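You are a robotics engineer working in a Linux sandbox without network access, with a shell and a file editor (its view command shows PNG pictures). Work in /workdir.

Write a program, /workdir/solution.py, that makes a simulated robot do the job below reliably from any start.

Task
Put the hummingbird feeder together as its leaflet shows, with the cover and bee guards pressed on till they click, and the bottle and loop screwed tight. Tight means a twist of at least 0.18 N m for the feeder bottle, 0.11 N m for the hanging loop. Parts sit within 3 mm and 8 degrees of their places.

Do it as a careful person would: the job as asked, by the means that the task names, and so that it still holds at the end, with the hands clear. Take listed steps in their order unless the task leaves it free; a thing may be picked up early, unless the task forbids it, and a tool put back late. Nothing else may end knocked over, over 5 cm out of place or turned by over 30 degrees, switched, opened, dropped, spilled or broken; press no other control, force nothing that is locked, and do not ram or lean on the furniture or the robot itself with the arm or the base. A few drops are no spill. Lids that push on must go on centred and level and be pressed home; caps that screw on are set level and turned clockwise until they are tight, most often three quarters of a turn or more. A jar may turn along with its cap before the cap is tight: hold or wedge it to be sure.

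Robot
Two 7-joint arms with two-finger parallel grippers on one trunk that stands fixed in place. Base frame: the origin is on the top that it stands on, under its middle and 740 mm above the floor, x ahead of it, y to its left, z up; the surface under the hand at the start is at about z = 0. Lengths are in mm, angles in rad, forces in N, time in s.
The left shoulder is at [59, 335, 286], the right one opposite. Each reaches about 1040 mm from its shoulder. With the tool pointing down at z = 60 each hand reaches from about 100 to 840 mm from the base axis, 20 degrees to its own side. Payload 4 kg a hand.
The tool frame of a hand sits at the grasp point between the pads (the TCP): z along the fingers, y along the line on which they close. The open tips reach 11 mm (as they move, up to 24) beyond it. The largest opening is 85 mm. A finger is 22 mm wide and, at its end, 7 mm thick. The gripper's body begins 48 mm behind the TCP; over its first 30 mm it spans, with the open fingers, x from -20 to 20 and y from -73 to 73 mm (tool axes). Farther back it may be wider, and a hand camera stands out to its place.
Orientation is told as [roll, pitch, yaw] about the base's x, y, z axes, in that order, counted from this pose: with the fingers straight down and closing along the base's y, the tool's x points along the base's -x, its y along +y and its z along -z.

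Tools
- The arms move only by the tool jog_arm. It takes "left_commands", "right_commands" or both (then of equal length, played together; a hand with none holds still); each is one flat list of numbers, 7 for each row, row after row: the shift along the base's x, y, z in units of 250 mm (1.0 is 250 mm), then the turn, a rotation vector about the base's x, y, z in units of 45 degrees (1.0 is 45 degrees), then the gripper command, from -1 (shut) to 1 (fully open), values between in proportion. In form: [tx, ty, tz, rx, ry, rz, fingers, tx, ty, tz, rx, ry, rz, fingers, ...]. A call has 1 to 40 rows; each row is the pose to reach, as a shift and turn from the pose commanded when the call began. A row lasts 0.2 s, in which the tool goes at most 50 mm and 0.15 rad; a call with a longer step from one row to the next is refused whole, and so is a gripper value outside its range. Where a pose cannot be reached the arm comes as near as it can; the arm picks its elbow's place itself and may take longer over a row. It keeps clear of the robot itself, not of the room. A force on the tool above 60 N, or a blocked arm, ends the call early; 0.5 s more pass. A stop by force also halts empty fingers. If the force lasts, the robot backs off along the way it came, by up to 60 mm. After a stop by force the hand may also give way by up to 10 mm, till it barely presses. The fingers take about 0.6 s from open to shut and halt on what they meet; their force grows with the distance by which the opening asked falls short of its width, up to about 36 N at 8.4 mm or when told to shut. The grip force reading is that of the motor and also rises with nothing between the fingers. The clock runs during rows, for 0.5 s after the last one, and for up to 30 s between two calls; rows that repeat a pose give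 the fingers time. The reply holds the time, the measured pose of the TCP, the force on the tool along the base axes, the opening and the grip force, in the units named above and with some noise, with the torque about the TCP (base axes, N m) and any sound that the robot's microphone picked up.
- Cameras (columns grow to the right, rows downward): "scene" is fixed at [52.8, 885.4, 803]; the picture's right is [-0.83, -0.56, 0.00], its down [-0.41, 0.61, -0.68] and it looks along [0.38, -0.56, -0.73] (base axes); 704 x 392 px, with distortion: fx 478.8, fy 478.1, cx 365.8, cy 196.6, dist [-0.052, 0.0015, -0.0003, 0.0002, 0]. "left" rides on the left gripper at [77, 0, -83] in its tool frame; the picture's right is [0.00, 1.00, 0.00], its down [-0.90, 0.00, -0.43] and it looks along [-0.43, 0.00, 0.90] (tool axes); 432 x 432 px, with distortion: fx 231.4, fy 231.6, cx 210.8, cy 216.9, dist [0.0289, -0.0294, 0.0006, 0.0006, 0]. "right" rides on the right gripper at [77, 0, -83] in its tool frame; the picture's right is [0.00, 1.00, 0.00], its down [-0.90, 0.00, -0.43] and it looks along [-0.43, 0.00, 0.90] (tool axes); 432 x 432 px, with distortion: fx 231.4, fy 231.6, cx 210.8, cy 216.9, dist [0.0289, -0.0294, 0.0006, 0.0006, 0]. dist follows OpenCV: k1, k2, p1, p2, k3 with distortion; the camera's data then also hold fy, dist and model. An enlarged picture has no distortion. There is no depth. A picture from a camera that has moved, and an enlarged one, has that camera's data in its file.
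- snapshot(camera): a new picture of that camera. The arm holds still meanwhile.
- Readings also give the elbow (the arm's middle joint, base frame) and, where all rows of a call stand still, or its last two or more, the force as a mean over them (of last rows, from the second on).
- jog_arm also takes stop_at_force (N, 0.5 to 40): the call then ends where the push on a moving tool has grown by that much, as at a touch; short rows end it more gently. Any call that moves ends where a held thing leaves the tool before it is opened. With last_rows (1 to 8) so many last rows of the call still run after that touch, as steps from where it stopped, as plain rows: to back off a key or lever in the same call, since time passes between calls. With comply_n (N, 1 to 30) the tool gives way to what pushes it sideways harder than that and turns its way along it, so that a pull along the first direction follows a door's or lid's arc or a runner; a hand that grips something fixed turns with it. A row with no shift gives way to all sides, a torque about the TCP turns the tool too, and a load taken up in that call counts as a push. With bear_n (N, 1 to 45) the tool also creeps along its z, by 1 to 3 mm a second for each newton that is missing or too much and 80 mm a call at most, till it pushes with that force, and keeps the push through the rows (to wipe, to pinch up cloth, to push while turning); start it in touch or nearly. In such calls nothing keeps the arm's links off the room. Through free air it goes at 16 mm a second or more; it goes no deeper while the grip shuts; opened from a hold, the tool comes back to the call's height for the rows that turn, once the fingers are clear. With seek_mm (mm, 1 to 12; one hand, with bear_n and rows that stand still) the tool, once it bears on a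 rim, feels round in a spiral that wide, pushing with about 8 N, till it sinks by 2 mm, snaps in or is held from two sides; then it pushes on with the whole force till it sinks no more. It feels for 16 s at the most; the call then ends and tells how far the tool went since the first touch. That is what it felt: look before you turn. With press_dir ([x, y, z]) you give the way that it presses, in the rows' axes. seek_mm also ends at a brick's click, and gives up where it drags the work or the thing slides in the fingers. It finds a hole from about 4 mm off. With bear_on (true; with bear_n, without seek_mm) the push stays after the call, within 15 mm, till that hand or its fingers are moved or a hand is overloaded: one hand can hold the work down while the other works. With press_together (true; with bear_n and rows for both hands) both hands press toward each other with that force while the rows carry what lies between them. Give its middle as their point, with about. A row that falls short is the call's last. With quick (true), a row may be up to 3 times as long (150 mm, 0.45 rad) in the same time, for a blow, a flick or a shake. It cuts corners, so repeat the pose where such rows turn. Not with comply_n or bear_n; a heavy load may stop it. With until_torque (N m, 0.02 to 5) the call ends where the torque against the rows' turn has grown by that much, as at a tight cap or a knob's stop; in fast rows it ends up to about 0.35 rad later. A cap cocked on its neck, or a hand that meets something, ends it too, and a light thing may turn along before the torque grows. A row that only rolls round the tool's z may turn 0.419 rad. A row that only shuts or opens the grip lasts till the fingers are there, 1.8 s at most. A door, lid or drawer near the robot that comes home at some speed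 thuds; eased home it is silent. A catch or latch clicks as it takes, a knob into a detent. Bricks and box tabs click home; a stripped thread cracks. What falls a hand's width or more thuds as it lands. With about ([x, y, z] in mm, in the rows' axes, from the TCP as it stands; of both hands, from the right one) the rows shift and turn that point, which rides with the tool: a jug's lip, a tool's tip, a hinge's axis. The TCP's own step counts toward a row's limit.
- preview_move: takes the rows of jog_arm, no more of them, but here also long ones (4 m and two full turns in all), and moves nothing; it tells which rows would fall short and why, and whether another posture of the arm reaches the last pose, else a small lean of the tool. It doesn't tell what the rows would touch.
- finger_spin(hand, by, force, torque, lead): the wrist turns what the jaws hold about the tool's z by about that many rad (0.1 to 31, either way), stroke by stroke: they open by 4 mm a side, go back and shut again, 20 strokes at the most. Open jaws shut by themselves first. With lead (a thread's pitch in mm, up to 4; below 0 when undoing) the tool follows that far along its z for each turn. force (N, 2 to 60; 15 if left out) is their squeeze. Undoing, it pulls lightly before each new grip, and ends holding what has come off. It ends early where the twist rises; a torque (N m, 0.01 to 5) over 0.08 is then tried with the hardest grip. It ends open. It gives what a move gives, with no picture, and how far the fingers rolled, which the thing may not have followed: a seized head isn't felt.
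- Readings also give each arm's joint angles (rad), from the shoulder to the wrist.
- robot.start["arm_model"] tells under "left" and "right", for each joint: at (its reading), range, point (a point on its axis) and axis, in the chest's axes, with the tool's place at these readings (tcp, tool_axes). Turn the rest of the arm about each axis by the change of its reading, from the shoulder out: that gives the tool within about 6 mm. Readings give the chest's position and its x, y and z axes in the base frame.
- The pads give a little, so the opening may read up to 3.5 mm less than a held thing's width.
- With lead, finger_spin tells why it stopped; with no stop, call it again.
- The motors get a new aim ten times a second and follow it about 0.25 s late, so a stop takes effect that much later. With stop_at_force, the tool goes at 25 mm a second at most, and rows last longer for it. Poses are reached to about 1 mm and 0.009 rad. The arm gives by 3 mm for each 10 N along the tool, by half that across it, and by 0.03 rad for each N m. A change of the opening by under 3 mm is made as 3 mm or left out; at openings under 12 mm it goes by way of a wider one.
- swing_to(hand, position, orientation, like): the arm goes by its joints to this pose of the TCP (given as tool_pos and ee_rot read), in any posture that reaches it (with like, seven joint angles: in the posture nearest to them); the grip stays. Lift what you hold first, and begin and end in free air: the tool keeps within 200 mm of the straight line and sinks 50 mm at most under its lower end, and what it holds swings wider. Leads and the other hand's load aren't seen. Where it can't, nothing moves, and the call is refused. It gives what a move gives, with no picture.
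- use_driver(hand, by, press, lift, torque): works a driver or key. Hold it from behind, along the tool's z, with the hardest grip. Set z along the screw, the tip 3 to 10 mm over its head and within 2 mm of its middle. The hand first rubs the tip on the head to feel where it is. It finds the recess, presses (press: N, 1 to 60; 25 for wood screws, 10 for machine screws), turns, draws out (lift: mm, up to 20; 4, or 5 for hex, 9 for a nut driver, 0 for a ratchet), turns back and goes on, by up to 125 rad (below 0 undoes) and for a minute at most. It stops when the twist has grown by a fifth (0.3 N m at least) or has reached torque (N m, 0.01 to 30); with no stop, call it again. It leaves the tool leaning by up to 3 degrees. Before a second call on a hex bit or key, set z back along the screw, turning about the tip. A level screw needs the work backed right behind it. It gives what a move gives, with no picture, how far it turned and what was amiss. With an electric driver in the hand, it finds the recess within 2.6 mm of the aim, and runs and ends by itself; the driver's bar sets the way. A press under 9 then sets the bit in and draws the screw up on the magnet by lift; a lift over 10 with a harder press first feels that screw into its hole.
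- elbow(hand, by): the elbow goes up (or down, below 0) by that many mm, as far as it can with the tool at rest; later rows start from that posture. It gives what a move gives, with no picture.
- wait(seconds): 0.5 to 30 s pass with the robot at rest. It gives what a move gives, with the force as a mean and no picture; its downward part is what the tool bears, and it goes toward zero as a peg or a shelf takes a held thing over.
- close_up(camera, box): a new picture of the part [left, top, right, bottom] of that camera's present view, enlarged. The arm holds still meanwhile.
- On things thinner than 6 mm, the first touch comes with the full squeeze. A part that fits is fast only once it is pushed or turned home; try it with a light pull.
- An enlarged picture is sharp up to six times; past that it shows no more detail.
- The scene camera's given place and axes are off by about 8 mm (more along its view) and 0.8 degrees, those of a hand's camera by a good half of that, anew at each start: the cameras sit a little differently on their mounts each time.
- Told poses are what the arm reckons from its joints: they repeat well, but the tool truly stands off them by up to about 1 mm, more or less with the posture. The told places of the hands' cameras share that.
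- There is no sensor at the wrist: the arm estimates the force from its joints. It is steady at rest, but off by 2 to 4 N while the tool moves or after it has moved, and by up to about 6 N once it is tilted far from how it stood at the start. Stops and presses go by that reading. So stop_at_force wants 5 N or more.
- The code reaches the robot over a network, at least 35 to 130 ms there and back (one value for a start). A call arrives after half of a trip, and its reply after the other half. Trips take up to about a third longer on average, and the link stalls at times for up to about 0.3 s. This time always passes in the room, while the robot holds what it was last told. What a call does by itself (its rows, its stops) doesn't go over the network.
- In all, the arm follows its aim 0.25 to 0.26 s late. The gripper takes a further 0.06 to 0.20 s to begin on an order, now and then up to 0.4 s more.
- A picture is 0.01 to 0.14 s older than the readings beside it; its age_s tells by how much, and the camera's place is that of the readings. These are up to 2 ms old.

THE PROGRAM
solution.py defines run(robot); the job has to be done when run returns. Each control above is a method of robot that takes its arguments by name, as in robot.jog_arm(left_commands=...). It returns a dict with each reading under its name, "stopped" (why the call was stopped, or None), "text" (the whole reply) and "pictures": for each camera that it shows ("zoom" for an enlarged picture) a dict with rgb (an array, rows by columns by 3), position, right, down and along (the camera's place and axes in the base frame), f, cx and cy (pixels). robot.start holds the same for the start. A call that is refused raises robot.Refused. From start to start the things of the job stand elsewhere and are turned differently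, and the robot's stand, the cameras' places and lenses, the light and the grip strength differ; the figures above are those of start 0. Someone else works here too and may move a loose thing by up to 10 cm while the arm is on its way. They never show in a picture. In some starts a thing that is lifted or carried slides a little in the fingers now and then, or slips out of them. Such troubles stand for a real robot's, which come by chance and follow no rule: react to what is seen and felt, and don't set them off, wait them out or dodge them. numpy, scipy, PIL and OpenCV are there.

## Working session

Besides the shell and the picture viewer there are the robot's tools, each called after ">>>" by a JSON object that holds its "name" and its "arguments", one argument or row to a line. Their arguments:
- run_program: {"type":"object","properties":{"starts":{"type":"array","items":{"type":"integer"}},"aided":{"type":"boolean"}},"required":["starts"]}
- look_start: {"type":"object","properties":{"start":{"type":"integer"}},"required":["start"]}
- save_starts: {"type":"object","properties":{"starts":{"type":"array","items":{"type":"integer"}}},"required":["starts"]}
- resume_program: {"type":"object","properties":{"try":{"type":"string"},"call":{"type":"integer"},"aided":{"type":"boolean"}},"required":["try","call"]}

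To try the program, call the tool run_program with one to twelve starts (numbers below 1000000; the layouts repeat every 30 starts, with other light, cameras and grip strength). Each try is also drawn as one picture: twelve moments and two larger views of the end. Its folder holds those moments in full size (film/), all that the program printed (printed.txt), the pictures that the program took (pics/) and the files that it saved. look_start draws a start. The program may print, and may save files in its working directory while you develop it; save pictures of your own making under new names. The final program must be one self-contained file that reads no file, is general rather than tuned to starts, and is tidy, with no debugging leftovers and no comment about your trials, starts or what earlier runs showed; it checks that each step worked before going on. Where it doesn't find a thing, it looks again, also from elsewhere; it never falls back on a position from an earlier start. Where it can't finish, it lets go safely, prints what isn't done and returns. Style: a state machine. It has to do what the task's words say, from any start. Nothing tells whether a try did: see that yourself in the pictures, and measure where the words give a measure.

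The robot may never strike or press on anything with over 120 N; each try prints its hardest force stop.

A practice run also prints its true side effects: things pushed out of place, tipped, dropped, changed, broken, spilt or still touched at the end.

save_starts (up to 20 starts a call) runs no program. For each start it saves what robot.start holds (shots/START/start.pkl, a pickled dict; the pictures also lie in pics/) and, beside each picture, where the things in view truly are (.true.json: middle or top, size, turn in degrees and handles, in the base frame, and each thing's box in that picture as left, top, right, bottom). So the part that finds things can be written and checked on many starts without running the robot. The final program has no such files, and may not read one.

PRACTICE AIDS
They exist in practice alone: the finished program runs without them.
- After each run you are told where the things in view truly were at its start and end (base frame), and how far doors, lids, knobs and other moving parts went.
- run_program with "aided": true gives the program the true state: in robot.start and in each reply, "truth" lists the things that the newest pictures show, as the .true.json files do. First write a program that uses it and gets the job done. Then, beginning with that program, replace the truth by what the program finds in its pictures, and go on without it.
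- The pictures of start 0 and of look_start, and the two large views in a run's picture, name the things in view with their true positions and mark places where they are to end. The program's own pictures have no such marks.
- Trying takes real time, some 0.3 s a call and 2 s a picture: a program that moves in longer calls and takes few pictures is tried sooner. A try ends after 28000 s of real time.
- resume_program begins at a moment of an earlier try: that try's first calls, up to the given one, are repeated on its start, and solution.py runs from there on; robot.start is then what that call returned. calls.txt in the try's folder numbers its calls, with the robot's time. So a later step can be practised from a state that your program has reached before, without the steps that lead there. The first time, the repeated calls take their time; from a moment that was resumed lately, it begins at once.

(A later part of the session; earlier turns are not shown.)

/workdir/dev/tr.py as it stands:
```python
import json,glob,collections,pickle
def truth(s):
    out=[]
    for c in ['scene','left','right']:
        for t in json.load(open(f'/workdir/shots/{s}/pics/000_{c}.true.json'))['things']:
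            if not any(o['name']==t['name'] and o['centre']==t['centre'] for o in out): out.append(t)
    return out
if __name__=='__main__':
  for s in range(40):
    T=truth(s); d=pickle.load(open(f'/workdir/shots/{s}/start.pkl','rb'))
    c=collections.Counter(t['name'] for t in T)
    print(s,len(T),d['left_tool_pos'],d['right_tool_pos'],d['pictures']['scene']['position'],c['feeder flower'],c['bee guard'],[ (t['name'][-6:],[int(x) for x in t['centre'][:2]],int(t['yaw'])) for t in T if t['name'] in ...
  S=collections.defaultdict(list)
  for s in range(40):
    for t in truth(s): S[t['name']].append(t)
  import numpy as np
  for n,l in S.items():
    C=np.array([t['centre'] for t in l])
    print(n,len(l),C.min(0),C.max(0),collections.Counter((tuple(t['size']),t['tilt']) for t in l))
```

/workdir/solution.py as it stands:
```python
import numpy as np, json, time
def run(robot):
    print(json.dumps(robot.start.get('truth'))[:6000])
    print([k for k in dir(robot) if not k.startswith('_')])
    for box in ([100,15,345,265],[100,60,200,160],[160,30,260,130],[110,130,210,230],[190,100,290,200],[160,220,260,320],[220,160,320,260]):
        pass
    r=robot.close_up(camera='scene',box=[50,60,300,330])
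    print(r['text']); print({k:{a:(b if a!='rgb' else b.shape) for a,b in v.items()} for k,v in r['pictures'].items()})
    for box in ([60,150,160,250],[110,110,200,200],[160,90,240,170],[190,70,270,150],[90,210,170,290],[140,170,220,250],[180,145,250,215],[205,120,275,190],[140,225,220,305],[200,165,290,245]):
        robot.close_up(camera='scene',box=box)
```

>>> {"name": "run_program", "arguments": {
  "starts": [13],
  "aided": true
}}

```text
start 13: the program ran to its end; ended at 2 s after 11 calls; force stops 0; side effects: none; picture: runs/003_start13/film.png
truly, at the start (base frame, mm): feeder basin middle [312.0, 392.0, 12.0], turned -71.0 degrees; perch ring middle [148.0, 172.0, 12.0], turned -79.0 degrees; feeder flower middle [441.0, 449.0, 5.0], turned -30.0 degrees; feeder flower middle [374.0, 221.0, 5.0], turned -120.0 degrees; feeder flower middle [606.0, 200.0, 5.0], turned -66.0 degrees; feeder flower middle [417.0, 117.0, 5.0], turned -125.0 degrees; ant moat middle [195.0, 312.0, 11.0], turned -81.0 degrees; feeder cover middle [125.0, 512.0, 17.0], turned 30.0 degrees; bee guard middle [478.0, 383.0, 7.0], turned 38.0 degrees; bee guard middle [512.0, 426.0, 7.0], turned 5.0 degrees; bee guard middle [293.0, 7.0, 7.0], turned -76.0 degrees; bee guard middle [424.0, 192.0, 7.0], turned -129.0 degrees; feeder bottle middle [396.0, 527.0, 28.0], turned 171.0 degrees; hanging loop middle [488.0, 616.0, 10.0], turned 118.0 degrees; feeder leaflet middle [634.0, 460.0, 133.0], turned -90.0 degrees; sealing ring middle [385.0, -20.0, 5.0], turned -90.0 degrees
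truly, at the end (base frame, mm): feeder basin middle [312.0, 392.0, 12.0], turned -71.0 degrees; perch ring middle [148.0, 172.0, 12.0], turned -79.0 degrees; feeder flower middle [441.0, 449.0, 5.0], turned -30.0 degrees; feeder flower middle [374.0, 221.0, 5.0], turned -120.0 degrees; feeder flower middle [606.0, 200.0, 5.0], turned -66.0 degrees; feeder flower middle [417.0, 117.0, 5.0], turned -125.0 degrees; ant moat middle [195.0, 312.0, 11.0], turned -81.0 degrees; feeder cover middle [125.0, 512.0, 17.0], turned 30.0 degrees; bee guard middle [478.0, 383.0, 7.0], turned 38.0 degrees; bee guard middle [512.0, 426.0, 7.0], turned 5.0 degrees; bee guard middle [293.0, 7.0, 7.0], turned -76.0 degrees; bee guard middle [424.0, 192.0, 7.0], turned -129.0 degrees; feeder bottle middle [396.0, 527.0, 28.0], turned 171.0 degrees; hanging loop middle [488.0, 616.0, 10.0], turned 118.0 degrees; feeder leaflet middle [634.0, 460.0, 133.0], turned -90.0 degrees; sealing ring middle [385.0, -20.0, 5.0], turned -90.0 degrees
": [312.0, 392.0, 12.0], "size": [110.0, 110.0, 24.0], "yaw": -71.0, "tilt": 0, "foot_top_z": [0.0, 24.0]}, {"name": "perch ring", "centre": [148.0, 172.0, 12.0], "size": [149.0, 149.0, 24.0], "yaw": -79.0, "tilt": 0, "foot_top_z": [0.0, 24.0]}, {"name": "feeder flower", "centre": [441.0, 449.0, 5.0], "size": [30.0, 30.0, 10.0], "yaw": -30.0, "tilt": 0, "foot_top_z": [0.0, 10.0]}, {"name": "feeder flower", "centre": [374.0, 221.0, 5.0], "size": [30.0, 30.0, 10.0], "yaw": -120.0, "tilt": 0, "foot_top_z": [0.0, 10.0]}, {"name": "feeder flower", "centre": [606.0, 200.0, 5.0], "size": [30.0, 30.0, 10.0], "yaw": -66.0, "tilt": 0, "foot_top_z": [0.0, 10.0]}, {"name": "feeder flower", "centre": [417.0, 117.0, 5.0], "size": [30.0, 30.0, 10.0], "yaw": -125.0, "tilt":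 0, "foot_top_z": [0.0, 10.0]}, {"name": "ant moat", "centre": [195.0, 312.0, 11.0], "size": [51.0, 54.0, 22.0], "yaw": -81.0, "tilt": 0, "foot_top_z": [0.0, 22.0]}, {"name": "feeder cover", "centre": [125.0, 512.0, 17.0], "size": [118.0, 118.0, 33.0], "yaw": 30.0, "tilt": 0, "foot_top_z": [0.0, 33.0]}, {"name": "bee guard", "centre": [478.0, 383.0, 7.0], "size": [15.0, 15.0, 14.0], "yaw": 38.0, "tilt": 0, "foot_top_z": [0.0, 14.0]}, {"name": "bee guard", "centre": [512.0, 426.0, 7.0], "size": [15.0, 15.0, 14.0], "yaw": 5.0, "tilt": 0, "foot_top_z": [0.0, 14.0]}, {"name": "bee guard", "centre": [293.0, 7.0, 7.0], "size": [15.0, 15.0, 14.0], "yaw": -76.0, "tilt": 0, "foot_top_z": [0.0, 14.0]}, {"name": "bee guard", "centre": [424.0, 192.0, 7.0], "size": [15.0, 15.0, 14.0], "yaw": -129.0, "tilt": 0, "foot_top_z": [0.0, 14.0]}, {"name": "feeder bottle", "centre": [396.0, 527.0, 28.0], "size": [56.0, 56.0, 145.0], "yaw": 171.0, "tilt": 90, "foot_top_z": [0.0, 56.0]}, {"name": "hanging loop", "centre": [488.0, 616.0, 10.0], "size": [30.0, 20.0, 43.0], "yaw": 118.0, "tilt": 90, "foot_top_z": [0.0, 20.0]}, {"name": "feeder leaflet", "centre": [634.0, 460.0, 133.0], "size": [420.0, 193.0, 265.0], "yaw": -90.0, "tilt": 0, "foot_top_z": [0.0, 265.0]}, {"name": "sealing ring", "centre": [385.0, -20.0, 5.0], "size": [42.0, 44.0, 10.0], "yaw": -90.0, "tilt": 0, "foot_top_z": [0.0, 10.0]}]
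['Refused', 'start']
1.40 times; it has an f, cx and cy of its own
{'zoom': {'position': array([  36.9, 1034.7,  592.7]), 'right': array([-0.9381, -0.3464,  0.    ]), 'down': array([-0.1824,  0.4938, -0.8502]), 'along': array([ 0.2945, -0.7976, -0.5264]), 'f': 669.1, 'cx': 540.8, 'cy': 197.3, 'age_s': 0.075, 'rgb': (390, 704, 3)}}
```

```bash
cd /workdir; ls -R runs | head -70; cat runs/003_start13/calls.txt; python3 -c "
import cv2,glob,numpy as np
f=sorted(glob.glob('runs/003_start13/pics/*zoom*.png'));print(f)
ims=[cv2.imread(x) for x in f][1:]
ims=[i[:390,150:550] for i in ims]
cv2.imwrite('dev/a.png',np.vstack([np.hstack(ims[:4]),np.hstack(ims[4:8]),np.hstack(ims[8:10]+ims[:2])]))"
```

```text
runs:
003_start13

runs/003_start13:
calls.txt
film
film.png
pics
printed.txt
solution.py

runs/003_start13/film:
00_0s.png
01_0s.png
02_0s.png
03_0s.png
04_0s.png
05_0s.png
06_2s.png
07_2s.png
08_2s.png
09_2s.png
10_2s.png
11_2s.png

runs/003_start13/pics:
000_left.json
000_left.png
000_right.json
000_right.png
000_scene.json
000_scene.png
001_zoom.json
001_zoom.png
002_zoom.json
002_zoom.png
003_zoom.json
003_zoom.png
004_zoom.json
004_zoom.png
005_zoom.json
005_zoom.png
006_zoom.json
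006_zoom.png
007_zoom.json
007_zoom.png
008_zoom.json
008_zoom.png
009_zoom.json
009_zoom.png
010_zoom.json
010_zoom.png
011_zoom.json
011_zoom.png
1 0.1 s close_up
2 0.3 s close_up
3 0.4 s close_up
4 0.6 s close_up
5 0.7 s close_up
6 0.8 s close_up
7 1.0 s close_up
8 1.1 s close_up
9 1.3 s close_up
10 1.4 s close_up
11 1.6 s close_up
['runs/003_start13/pics/001_zoom.png', 'runs/003_start13/pics/002_zoom.png', 'runs/003_start13/pics/003_zoom.png', 'runs/003_start13/pics/004_zoom.png', 'runs/003_start13/pics/005_zoom.png', 'runs/003_start13/pics/006_zoom.png', 'runs/003_start13/pics/007_zoom.png', 'runs/003_start13/pics/008_zoom.png', 'runs/003_start13/pics/009_zoom.png', 'runs/003_start13/pics/010_zoom.png', 'runs/003_start13/pics/011_zoom.png']
```

View /workdir/dev/a.png

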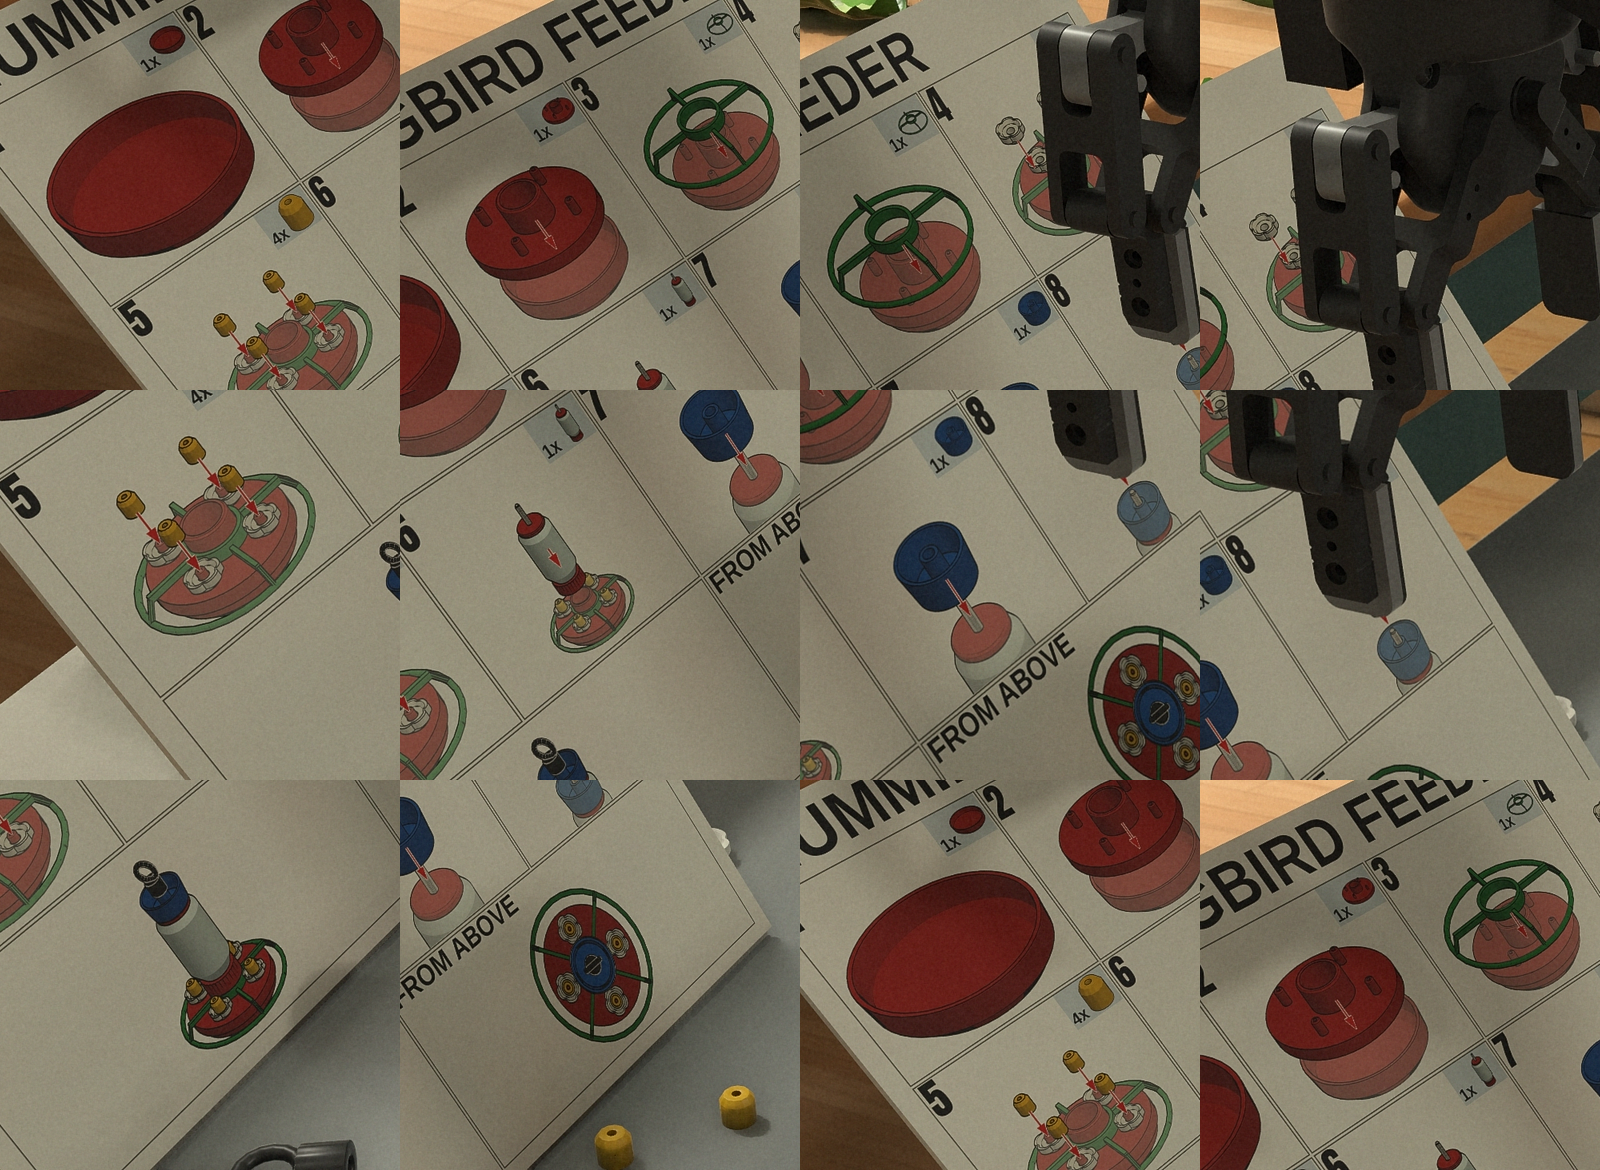

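View /workdir/runs/003_start13/film.png

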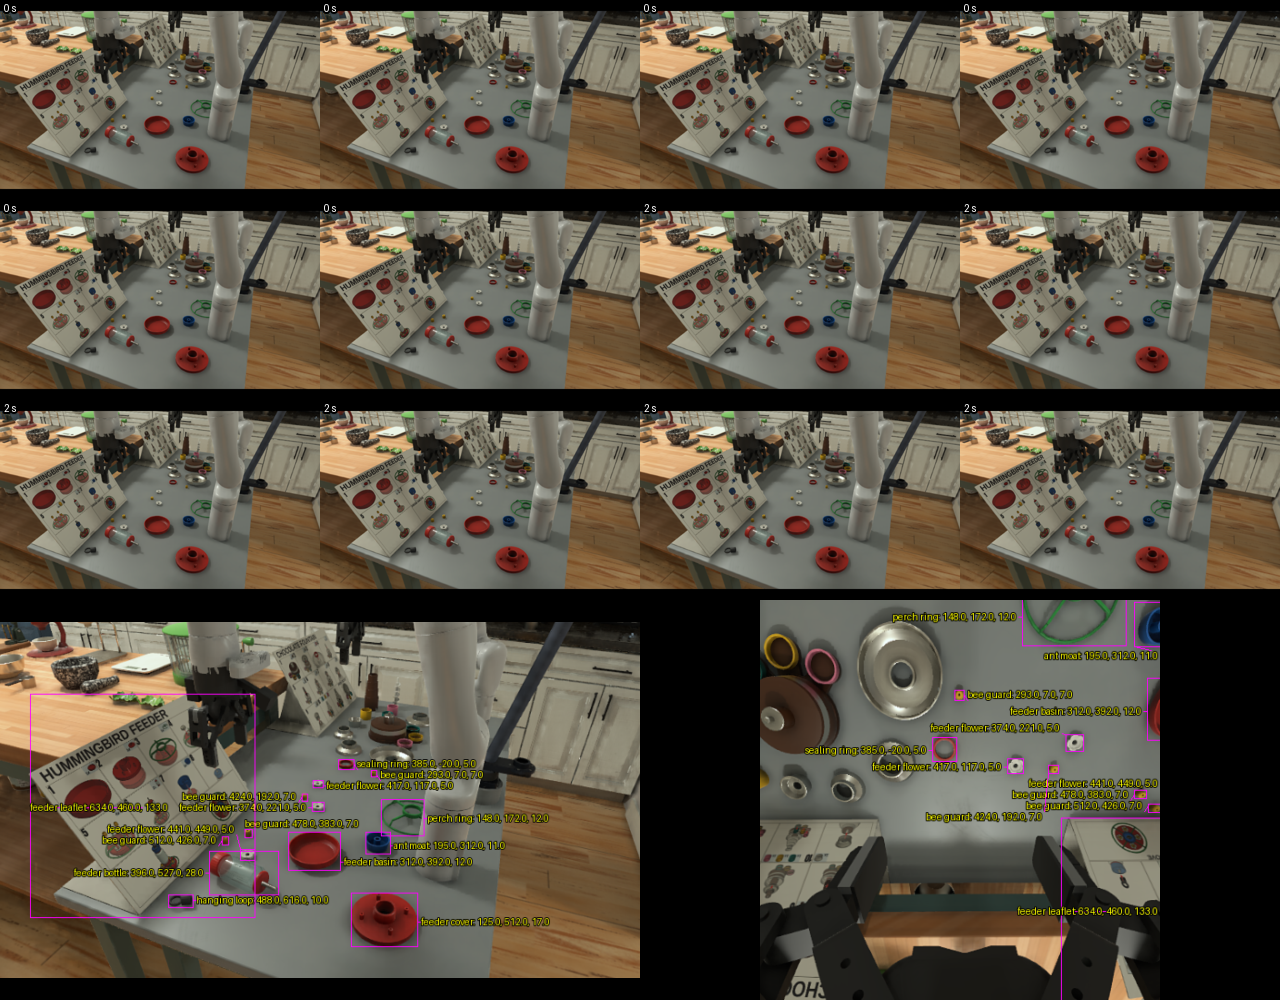

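```bash
cd /workdir; cat > dev/lib0.py <<'E'
import numpy as np, json, time, pickle
from scipy.spatial.transform import Rotation as Rot
R0=np.diag([-1.,1,-1])
def rpy(r,p,y): return Rot.from_euler('xyz',[r,p,y]).as_matrix()@R0
def Rz(a): return Rot.from_rotvec([0,0,a]).as_matrix()
def Ry(a): return Rot.from_rotvec([0,a,0]).as_matrix()
def Rx(a): return Rot.from_rotvec([a,0,0]).as_matrix()
def down(yaw,pitch=0.): return Rz(yaw)@Ry(pitch)@R0
CAM=np.array([77.,0,-83]); CAMZ=np.array([-0.43,0,0.903])
class Arm:
    def __init__(s,robot,side):
        s.r=robot; s.side=side; s.last=robot.start; s.g=1.; s.sync()
    def meas(s): return np.array(s.last[s.side+'_tool_pos']), rpy(*s.last[s.side+'_ee_rot'])
    def sync(s): s.p,s.R=s.meas()
    def move(s,p=None,R=None,g=None,step=45,astep=0.14,hold=0,**kw):
        p=s.p if p is None else np.array(p,float); R=s.R if R is None else R
        if g is not None: s.g=g
        while True:
            d=p-s.p; w=Rot.from_matrix(R@s.R.T).as_rotvec()
            n=max(1,int(np.ceil(max(np.linalg.norm(d)/step,np.linalg.norm(w)/astep))))
            m=min(n,40-hold); rows=[]
            for i in list(range(1,m+1))+[m]*hold: rows+= list(d*i/n/250)+list(w*i/n/(np.pi/4))+[s.g]
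            t=time.time()
            s.last=s.r.jog_arm(**{s.side+'_commands':[float(x) for x in rows]},**kw)
            s.dt=time.time()-t
            s.p=s.p+d*m/n; s.R=Rot.from_rotvec(w*m/n).as_matrix()@s.R
            if s.last['stopped'] or 'bear_n' in kw: s.sync(); print('STOP',s.last['stopped']); break
            if m==n: break
        e=np.linalg.norm(s.meas()[0]-s.p)
        if e>3: print('SHORT',e,s.last['text'][:300]); s.sync()
        return s.last
    def look(s,target,yaw,pitch,dist):
        R=down(yaw,pitch); c=np.array(target)-R@CAMZ*dist
        return c-R@CAM,R
    def zoom(s,target,rad):
        p,R=s.meas(); c=p+R@CAM; d=R.T@(np.array(target)-c)
        x=d[1]; y=d@np.array([-0.903,0,-0.43]); z=d@CAMZ
        u=210.8+231.4*x/z; v=216.9+231.4*y/z; h=max(36,231.4*rad/z)
        return s.r.close_up(camera=s.side,box=[int(max(0,u-h)),int(max(0,v-h)),int(min(432,u+h)),int(min(432,v+h))])
E
cat dev/lib0.py > solution.py; cat >> solution.py <<'E'
def run(robot):
    T={}
    for t in robot.start['truth']: T.setdefault(t['name'],[]).append(t)
    L=Arm(robot,'left')
    r=L.move(L.p+[-100,0,0]); print(r['text'],L.dt,list(r['pictures']),list(r))
    for name,i,rad in [('feeder basin',0,65),('feeder cover',0,70),('perch ring',0,85),('feeder flower',1,22),('bee guard',1,20),('ant moat',0,36),('hanging loop',0,30),('feeder bottle',0,85)]:
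        c=T[name][i]['centre']
        for yaw,pitch,dist in [(0,0.444,230),(0,-0.5,200)]:
            if name=='feeder cover' and pitch<0: yaw=1.6
            if name=='perch ring' and pitch<0: yaw=-1.6
            p,R=L.look(c,yaw,pitch,dist)
            L.move([L.p[0],L.p[1],200]); L.move([p[0],p[1],200],R); r=L.move(p,R,hold=1)
            print(name,p.round(1),r['left_tool_pos'],r['left_joint angles'],L.dt)
            t=time.time(); L.zoom(c,rad); print(time.time()-t)
E
```

```text
(no output)
```

>>> {"name": "run_program", "arguments": {
  "starts": [0],
  "aided": true
}}

```text
start 0: the program ran to its end; ended at 86 s after 65 calls; force stops 0; side effects: none; picture: runs/004_start0/film.png
truly, at the start (base frame, mm): feeder basin middle [289.0, 342.0, 12.0], turned -92.0 degrees; perch ring middle [263.0, 168.0, 12.0], turned -84.0 degrees; feeder flower middle [351.0, 486.0, 5.0], turned -149.0 degrees; feeder flower middle [408.0, 285.0, 5.0], turned -116.0 degrees; feeder flower middle [521.0, 35.0, 5.0], turned 140.0 degrees; feeder flower middle [542.0, 130.0, 5.0], turned 59.0 degrees; ant moat middle [479.0, 519.0, 11.0], turned -110.0 degrees; feeder cover middle [196.0, 485.0, 17.0], turned -93.0 degrees; bee guard middle [406.0, 542.0, 7.0], turned 133.0 degrees; bee guard middle [406.0, 386.0, 7.0], turned -103.0 degrees; bee guard middle [496.0, 330.0, 7.0], turned 160.0 degrees; bee guard middle [382.0, 170.0, 7.0], turned -14.0 degrees; feeder bottle middle [407.0, 631.0, 28.0], turned 27.0 degrees; hanging loop middle [461.0, 219.0, 10.0], turned 10.0 degrees; feeder leaflet middle [634.0, 460.0, 133.0], turned -90.0 degrees; sealing ring middle [385.0, -20.0, 5.0], turned -90.0 degrees
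truly, at the end (base frame, mm): feeder basin middle [289.0, 342.0, 12.0], turned -92.0 degrees; perch ring middle [263.0, 168.0, 12.0], turned -84.0 degrees; feeder flower middle [351.0, 486.0, 5.0], turned -149.0 degrees; feeder flower middle [408.0, 285.0, 5.0], turned -116.0 degrees; feeder flower middle [521.0, 35.0, 5.0], turned 140.0 degrees; feeder flower middle [542.0, 130.0, 5.0], turned 59.0 degrees; ant moat middle [485.0, 467.0, 11.0], turned -114.0 degrees; feeder cover middle [196.0, 485.0, 17.0], turned -93.0 degrees; bee guard middle [406.0, 542.0, 7.0], turned 133.0 degrees; bee guard middle [406.0, 386.0, 7.0], turned -103.0 degrees; bee guard middle [496.0, 330.0, 7.0], turned 160.0 degrees; bee guard middle [382.0, 170.0, 7.0], turned -14.0 degrees; feeder bottle middle [407.0, 631.0, 28.0], turned 27.0 degrees; hanging loop middle [461.0, 219.0, 10.0], turned 10.0 degrees; sealing ring middle [385.0, -20.0, 5.0], turned -90.0 degrees; medium fountain tier middle [410.0, -120.0, 14.0], turned -90.0 degrees
6.3]
left_ee_rot: [-0.002, -0.504, -1.601]
left_force: [0.1, -0.1, -1.1]
left_moment: [-0.11, -0.02, -0.04]
left_finger_gap: 85.2
left_gripper_force: 0.0
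left_joint angles: [2.735, -0.215, 3.039, 2.532, -0.73, 0.716, -0.6]
left_elbow: [149.1, 349.1, 696.9]
lef
perch ring [264.6 222.7  93.3] [263.8, 223.2, 136.3] [2.735, -0.215, 3.039, 2.532, -0.73, 0.716, -0.6] 2.232041358947754
0.6667540073394775
feeder flower [441.8 285.  127. ] [441.4, 285.4, 127.1] [0.714, 1.023, 1.232, 1.571, -0.717, 1.642, -2.492] 1.3657381534576416
0.6399908065795898
SHORT 113.71042586534382 t: 42.4
left_tool_pos: [356.6, 284.9, 200.0]
left_ee_rot: [0.002, -0.464, -0.004]
left_force: [0.2, 1.1, -0.4]
left_moment: [0.04, 0.0, -0.04]
left_finger_gap: 85.2
left_gripper_force: 0.2
left_joint angles: [2.054, 0.389, 2.248, 2.529, -0.812, 0.524, -2.33]
left_elbow: [-1.9, 177.1, 672.9]
left han
feeder flower [353.3 285.   86.3] [356.6, 284.9, 200.0] [2.054, 0.389, 2.248, 2.529, -0.812, 0.524, -2.33] 0.922764778137207
0.9471354484558105
bee guard [439.8 386.  129. ] [439.8, 386.0, 129.2] [0.471, 0.927, 1.075, 1.578, -0.553, 1.501, -2.424] 0.9289779663085938
0.652911901473999
SHORT 110.66458031428773 t: 53.8
left_tool_pos: [351.8, 385.6, 199.0]
left_ee_rot: [0.0, -0.496, 0.0]
left_force: [0.9, 1.2, -0.1]
left_moment: [-0.06, 0.21, 0.02]
left_finger_gap: 85.2
left_gripper_force: 0.0
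left_joint angles: [-0.984, -0.148, -0.517, 2.524, -0.796, 0.403, -1.998]
left_elbow: [19.0, 279.1, 700.9]
left han
bee guard [351.3 386.   88.3] [351.8, 385.6, 199.0] [-0.984, -0.148, -0.517, 2.524, -0.796, 0.403, -1.998] 1.0083286762237549
0.8087401390075684
ant moat [512.8 519.  133. ] [512.8, 519.0, 132.2] [-0.295, 0.901, 0.045, 1.112, 0.101, 1.546, -2.838] 0.9999425411224365
0.6123170852661133
ant moat [424.3 519.   92.3] [423.7, 519.1, 91.9] [-1.269, 0.599, -0.731, 2.344, -0.726, -0.099, -1.698] 1.3596856594085693
0.5329034328460693
hanging loop [494.8 219.  132. ] [494.8, 219.1, 132.1] [0.538, 0.894, 0.686, 1.306, -0.485, 1.573, -2.96] 1.2530839443206787
0.4982028007507324
hanging loop [406.3 219.   91.3] [406.1, 219.4, 90.8] [-0.049, 0.548, -0.752, 2.531, -1.162, -0.681, -2.466] 3.397953987121582
0.8439152240753174
feeder bottle [440.8 631.  150. ] [440.4, 631.6, 149.3] [-0.932, 1.031, -0.948, 1.168, -2.321, -1.747, 0.045] 0.9237465858459473
0.6828148365020752
feeder bottle [352.3 631.  109.3] [351.9, 630.8, 108.8] [-1.902, 0.859, -1.187, 2.176, -2.115, -0.415, 0.084] 1.0363664627075195
0.47208499908447266
```

```bash
cd /workdir; D=$(ls -d runs/* | tail -1); cat $D/printed.txt; ls $D/pics | grep png | tr '\n' ' '
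```

```text
t: 1.2
left_tool_pos: [400.0, 561.7, 251.8]
left_ee_rot: [0.0, -0.003, 0.0]
left_force: [1.5, -0.3, 1.3]
left_moment: [0.16, 0.31, 0.1]
left_finger_gap: 85.2
left_gripper_force: 0.0
left_joint angles: [-0.138, 0.325, 0.623, 1.707, -0.206, 1.173, -2.327]
left_elbow: [195.2, 355.1, 683.1]
right_tool_pos: [376.3, 0.6, 286.3]
right_ee_rot: [0.002, -0.002, 0.0]
right_force: [0.0, 0.0, 0.0]
right_moment: [-0.01, -0.02, -0.01]
right_finger_gap: 85.2
right_gripper_force: 0.0
right_joint angles: [0.794, 0.374, -0.014, 1.461, 0.005, 1.306, 2.334]
right_elbow: [170.9, -224.1, 678.0]
left joints allow a turn about the tool's z of: [6.283, -1.571]
chest position: [-0.1, 0.1, 285.8]
chest axes: [[1.0, 0.0, 0.0], [0.0, 1.0, 0.0], [0.0, 0.0, 1.0]] 1.0558817386627197 [] ['stopped', 'text', 't', 'left_tool_pos', 'left_ee_rot', 'left_force', 'left_moment', 'left_finger_gap', 'left_gripper_force', 'left_joint angles', 'left_elbow', 'right_tool_pos', 'right_ee_rot', 'right_force', 'right_moment', 'right_finger_gap', 'right_gripper_force', 'right_joint angles', 'right_elbow', "left joints allow a turn about the tool's z of", 'chest position', 'chest axes', 'truth', 'pictures']
feeder basin [322.8 342.  134. ] [322.7, 341.9, 134.2] [0.332, 0.518, 0.504, 1.984, -0.183, 1.147, -2.857] 0.9555339813232422
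1.163372278213501
SHORT 24.591192269950987 t: 10.2
left_tool_pos: [258.9, 341.8, 199.9]
left_ee_rot: [-0.003, -0.236, 0.005]
left_force: [0.3, 0.6, -0.5]
left_moment: [0.13, 0.05, -0.12]
left_finger_gap: 85.2
left_gripper_force: 0.0
left_joint angles: [1.527, 0.675, 2.524, 2.531, -0.642, 1.155, -1.801]
left_elbow: [89.2, 64.9, 611.9]
left ha
SHORT 109.48311130910314 t: 11.0
left_tool_pos: [259.0, 342.0, 200.0]
left_ee_rot: [-0.002, -0.234, 0.005]
left_force: [0.2, 0.8, -0.6]
left_moment: [0.1, 0.05, -0.13]
left_finger_gap: 85.2
left_gripper_force: 0.1
left_joint angles: [1.524, 0.677, 2.52, 2.527, -0.642, 1.157, -1.803]
left_elbow: [89.2, 64.9, 610.9]
left hand
feeder basin [234.3 342.   93.3] [259.0, 342.0, 200.0] [1.524, 0.677, 2.52, 2.527, -0.642, 1.157, -1.803] 0.970088005065918
0.508312463760376
feeder cover [229.8 485.  139. ] [229.7, 484.4, 139.4] [0.415, 0.747, 1.367, 2.173, -0.412, 1.114, -1.909] 0.9383320808410645
0.5385656356811523
SHORT 15.074046849266525 t: 18.4
left_tool_pos: [205.9, 442.9, 200.6]
left_ee_rot: [0.145, -0.306, 1.199]
left_force: [1.0, 0.1, 0.1]
left_moment: [0.15, 0.2, 0.15]
left_finger_gap: 85.2
left_gripper_force: 0.0
left_joint angles: [1.065, 0.99, 2.459, 2.505, -0.571, 1.178, -2.669]
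left_elbow: [246.0, 28.8, 514.0]
left hand o
SHORT 103.37826056396815 t: 19.1
left_tool_pos: [205.9, 443.0, 200.6]
left_ee_rot: [0.145, -0.306, 1.199]
left_force: [1.0, 0.1, 0.1]
left_moment: [0.17, 0.18, 0.15]
left_finger_gap: 85.2
left_gripper_force: 0.0
left_joint angles: [1.065, 0.988, 2.457, 2.505, -0.571, 1.178, -2.667]
left_elbow: [246.0, 28.8, 514.0]
left hand
feeder cover [197.6 430.3  98.3] [205.9, 443.0, 200.6] [1.065, 0.988, 2.457, 2.505, -0.571, 1.178, -2.667] 0.7007589340209961
0.4635787010192871
perch ring [296.8 168.  134. ] [295.8, 168.0, 133.1] [1.216, 0.89, 1.339, 1.972, -0.749, 1.538, -2.648] 1.731088399887085
0.6587109565734863
SHORT 42.97346968321165 t: 30.8
left_tool_pos: [263.8, 223.2, 136.3]
left_ee_rot: [-0.002, -0.504, -1.601]
left_force: [0.1, -0.1, -1.1]
left_moment: [-0.11, -0.02, -0.04]
left_finger_gap: 85.2
left_gripper_force: 0.0
left_joint angles: [2.735, -0.215, 3.039, 2.532, -0.73, 0.716, -0.6]
left_elbow: [149.1, 349.1, 696.9]
lef
perch ring [264.6 222.7  93.3] [263.8, 223.2, 136.3] [2.735, -0.215, 3.039, 2.532, -0.73, 0.716, -0.6] 2.232041358947754
0.6667540073394775
feeder flower [441.8 285.  127. ] [441.4, 285.4, 127.1] [0.714, 1.023, 1.232, 1.571, -0.717, 1.642, -2.492] 1.3657381534576416
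0.6399908065795898
SHORT 113.71042586534382 t: 42.4
left_tool_pos: [356.6, 284.9, 200.0]
left_ee_rot: [0.002, -0.464, -0.004]
left_force: [0.2, 1.1, -0.4]
left_moment: [0.04, 0.0, -0.04]
left_finger_gap: 85.2
left_gripper_force: 0.2
left_joint angles: [2.054, 0.389, 2.248, 2.529, -0.812, 0.524, -2.33]
left_elbow: [-1.9, 177.1, 672.9]
left han
feeder flower [353.3 285.   86.3] [356.6, 284.9, 200.0] [2.054, 0.389, 2.248, 2.529, -0.812, 0.524, -2.33] 0.922764778137207
0.9471354484558105
bee guard [439.8 386.  129. ] [439.8, 386.0, 129.2] [0.471, 0.927, 1.075, 1.578, -0.553, 1.501, -2.424] 0.9289779663085938
0.652911901473999
SHORT 110.66458031428773 t: 53.8
left_tool_pos: [351.8, 385.6, 199.0]
left_ee_rot: [0.0, -0.496, 0.0]
left_force: [0.9, 1.2, -0.1]
left_moment: [-0.06, 0.21, 0.02]
left_finger_gap: 85.2
left_gripper_force: 0.0
left_joint angles: [-0.984, -0.148, -0.517, 2.524, -0.796, 0.403, -1.998]
left_elbow: [19.0, 279.1, 700.9]
left han
bee guard [351.3 386.   88.3] [351.8, 385.6, 199.0] [-0.984, -0.148, -0.517, 2.524, -0.796, 0.403, -1.998] 1.0083286762237549
0.8087401390075684
ant moat [512.8 519.  133. ] [512.8, 519.0, 132.2] [-0.295, 0.901, 0.045, 1.112, 0.101, 1.546, -2.838] 0.9999425411224365
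0.6123170852661133
ant moat [424.3 519.   92.3] [423.7, 519.1, 91.9] [-1.269, 0.599, -0.731, 2.344, -0.726, -0.099, -1.698] 1.3596856594085693
0.5329034328460693
hanging loop [494.8 219.  132. ] [494.8, 219.1, 132.1] [0.538, 0.894, 0.686, 1.306, -0.485, 1.573, -2.96] 1.2530839443206787
0.4982028007507324
hanging loop [406.3 219.   91.3] [406.1, 219.4, 90.8] [-0.049, 0.548, -0.752, 2.531, -1.162, -0.681, -2.466] 3.397953987121582
0.8439152240753174
feeder bottle [440.8 631.  150. ] [440.4, 631.6, 149.3] [-0.932, 1.031, -0.948, 1.168, -2.321, -1.747, 0.045] 0.9237465858459473
0.6828148365020752
feeder bottle [352.3 631.  109.3] [351.9, 630.8, 108.8] [-1.902, 0.859, -1.187, 2.176, -2.115, -0.415, 0.084] 1.0363664627075195
0.47208499908447266
000_left.png 000_right.png 000_scene.png 006_zoom.png 011_zoom.png 015_zoom.png 020_zoom.png 025_zoom.png 030_zoom.png 035_zoom.png 040_zoom.png 044_zoom.png 050_zoom.png 054_zoom.png 059_zoom.png 064_zoom.png 069_zoom.png 074_zoom.png 078_zoom.png 
```

```bash
cd /workdir; cat > dev/mo.py <<'E'
import cv2,glob,numpy as np,sys,os
def mont(files,cols,size,out='/workdir/dev/a.png'):
    ims=[]
    for f in files:
        im=cv2.imread(f) if isinstance(f,str) else f
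        s=size/max(im.shape[:2]); im=cv2.resize(im,None,fx=s,fy=s,interpolation=cv2.INTER_AREA if s<1 else cv2.INTER_CUBIC)
        if isinstance(f,str): cv2.putText(im,os.path.basename(f)[:-4],(3,14),0,0.45,(0,255,255),1)
        ims.append(im)
    H=max(i.shape[0] for i in ims);W=max(i.shape[1] for i in ims)
    ims=[np.pad(i,((0,H-i.shape[0]),(0,W-i.shape[1]),(0,0))) for i in ims]
    while len(ims)%cols: ims.append(np.zeros_like(ims[0]))
    cv2.imwrite(out,np.vstack([np.hstack(ims[i:i+cols]) for i in range(0,len(ims),cols)]))
if __name__=='__main__':
    mont(sys.argv[3:],int(sys.argv[1]),int(sys.argv[2]))
E
python3 dev/mo.py 4 432 runs/004_start0/pics/*zoom.png; cat runs/004_start0/pics/035_zoom.json
```

```text
{"position": [408.4, 286.3, 235.2], "right": [0.0035, 1.0, 0.0002], "down": [1.0, -0.0035, -0.0078], "along": [-0.0078, 0.0002, -1.0], "f": 1389.3, "cx": 220.8, "cy": 209.4, "age_s": 0.104}
```

View /workdir/dev/a.png

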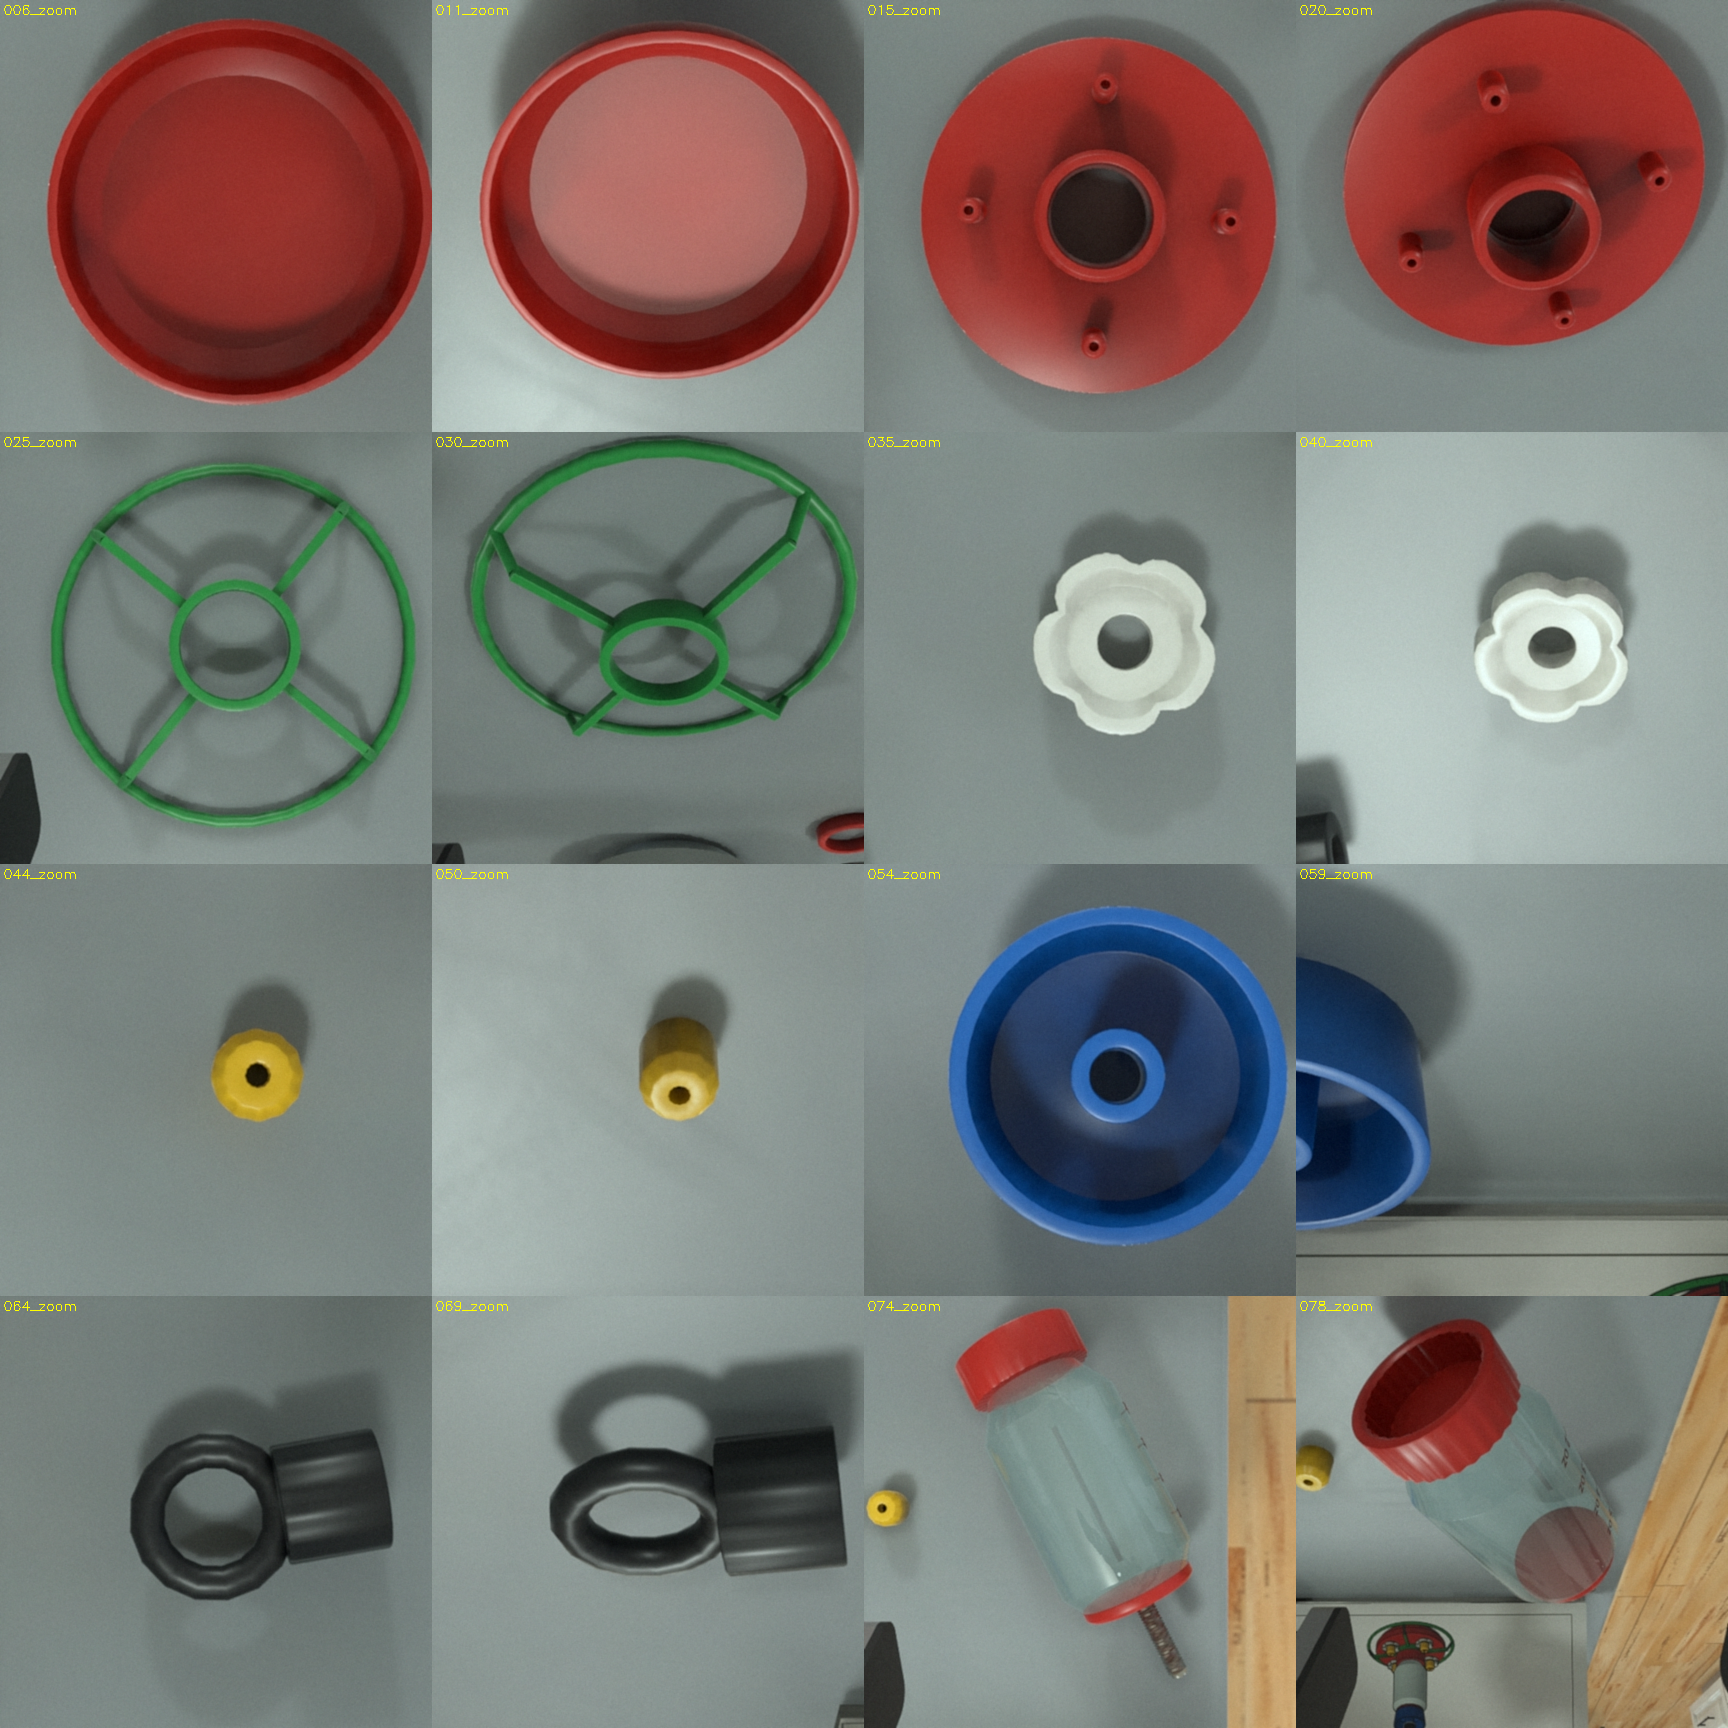

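```bash
cd /workdir; cat > dev/maps.py <<'E'
import sys; sys.path.insert(0,'dev')
from tr import truth
import numpy as np,cv2,collections
col={'feeder basin':(0,0,255),'feeder cover':(0,0,150),'perch ring':(0,200,0),'feeder flower':(255,255,255),'bee guard':(0,230,255),'ant moat':(255,80,0),'sealing ring':(200,0,200),'hanging loop':(0,0,0),'feeder bottle':(255,255,150),'feeder leaflet':(200,200,200)}
ims=[];s=0.26
P=lambda x,y:(int((750-y)*s),int((750-x)*s))
D=collections.defaultdict(list)
for k in range(30):
    im=np.full((int(850*s),int(1130*s),3),110,np.uint8)
    T=truth(k)
    if k<10:
        T+= [t for t in truth(k+30) if not any(o['centre']==t['centre'] for o in T)]
    for r in (45,245,700): cv2.circle(im,P(59,335),int(r*s),(60,60,60),1)
    for t in T:
        x,y,_=t['centre'];n=t['name']
        if n not in col: continue
        D[n].append(int(np.hypot(x-59,y-335)))
        a=np.radians(t['yaw'])
        if t['tilt']==90:
            d=np.array([np.cos(a),np.sin(a)]) if n=='feeder bottle' else np.array([np.sin(a),-np.cos(a)])
            e=np.array([-d[1],d[0]]);L=t['size'][2]/2;W=t['size'][0]/2
            cv2.fillPoly(im,[np.array([P(*(np.array([x,y])+i*L*d+j*W*e)) for i,j in((1,0),(.5,1),(-1,1),(-1,-1),(.5,-1))])],col[n])
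        elif n=='feeder leaflet': cv2.rectangle(im,P(x-96,y-210),P(x+96,y+210),col[n],-1)
        else: cv2.circle(im,P(x,y),max(2,int(t['size'][0]/2*s)),col[n],-1)
    cv2.putText(im,str(k),(3,14),0,.5,(0,255,255),1); im[:,-1]=0; im[-1]=0
    ims.append(im)
cv2.imwrite('dev/a.png',np.vstack([np.hstack(ims[i:i+5]) for i in range(0,30,5)]))
for n,l in D.items(): l=sorted(l); print(n,l[:12],l[-10:])
E
python3 dev/maps.py
```

```text
feeder basin [126, 142, 158, 165, 178, 178, 182, 189, 196, 200, 207, 210] [260, 260, 262, 265, 266, 269, 284, 290, 292, 313]
perch ring [185, 200, 208, 211, 220, 227, 229, 233, 236, 251, 261, 263] [333, 335, 343, 385, 389, 391, 406, 431, 505, 538]
feeder flower [111, 128, 136, 139, 154, 165, 166, 205, 240, 255, 282, 288] [591, 620, 620, 623, 642, 662, 698, 753, 764, 765]
ant moat [137, 153, 159, 263, 276, 294, 304, 308, 322, 326, 329, 342] [363, 365, 365, 374, 385, 387, 391, 404, 408, 458]
feeder cover [116, 135, 136, 151, 153, 157, 164, 165, 166, 173, 175, 178] [212, 215, 220, 226, 228, 234, 235, 244, 258, 311]
bee guard [91, 92, 100, 114, 139, 205, 208, 227, 228, 233, 234, 240] [570, 570, 575, 581, 598, 610, 637, 677, 684, 690]
feeder bottle [209, 224, 299, 313, 323, 333, 336, 341, 348, 349, 351, 353] [413, 423, 425, 432, 441, 441, 450, 453, 456, 458]
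hanging loop [121, 216, 223, 240, 257, 301, 324, 335, 340, 340, 372, 387] [433, 438, 439, 461, 463, 472, 510, 512, 528, 532]
feeder leaflet [525, 525, 525, 530, 530, 530, 530, 531, 541, 554, 575, 575] [576, 578, 579, 584, 584, 588, 588, 588, 601, 605]
sealing ring [411, 481, 481, 481, 481, 481, 481, 481, 481, 490, 490, 490] [559, 559, 575, 575, 575, 619, 643, 643, 731, 731]
```

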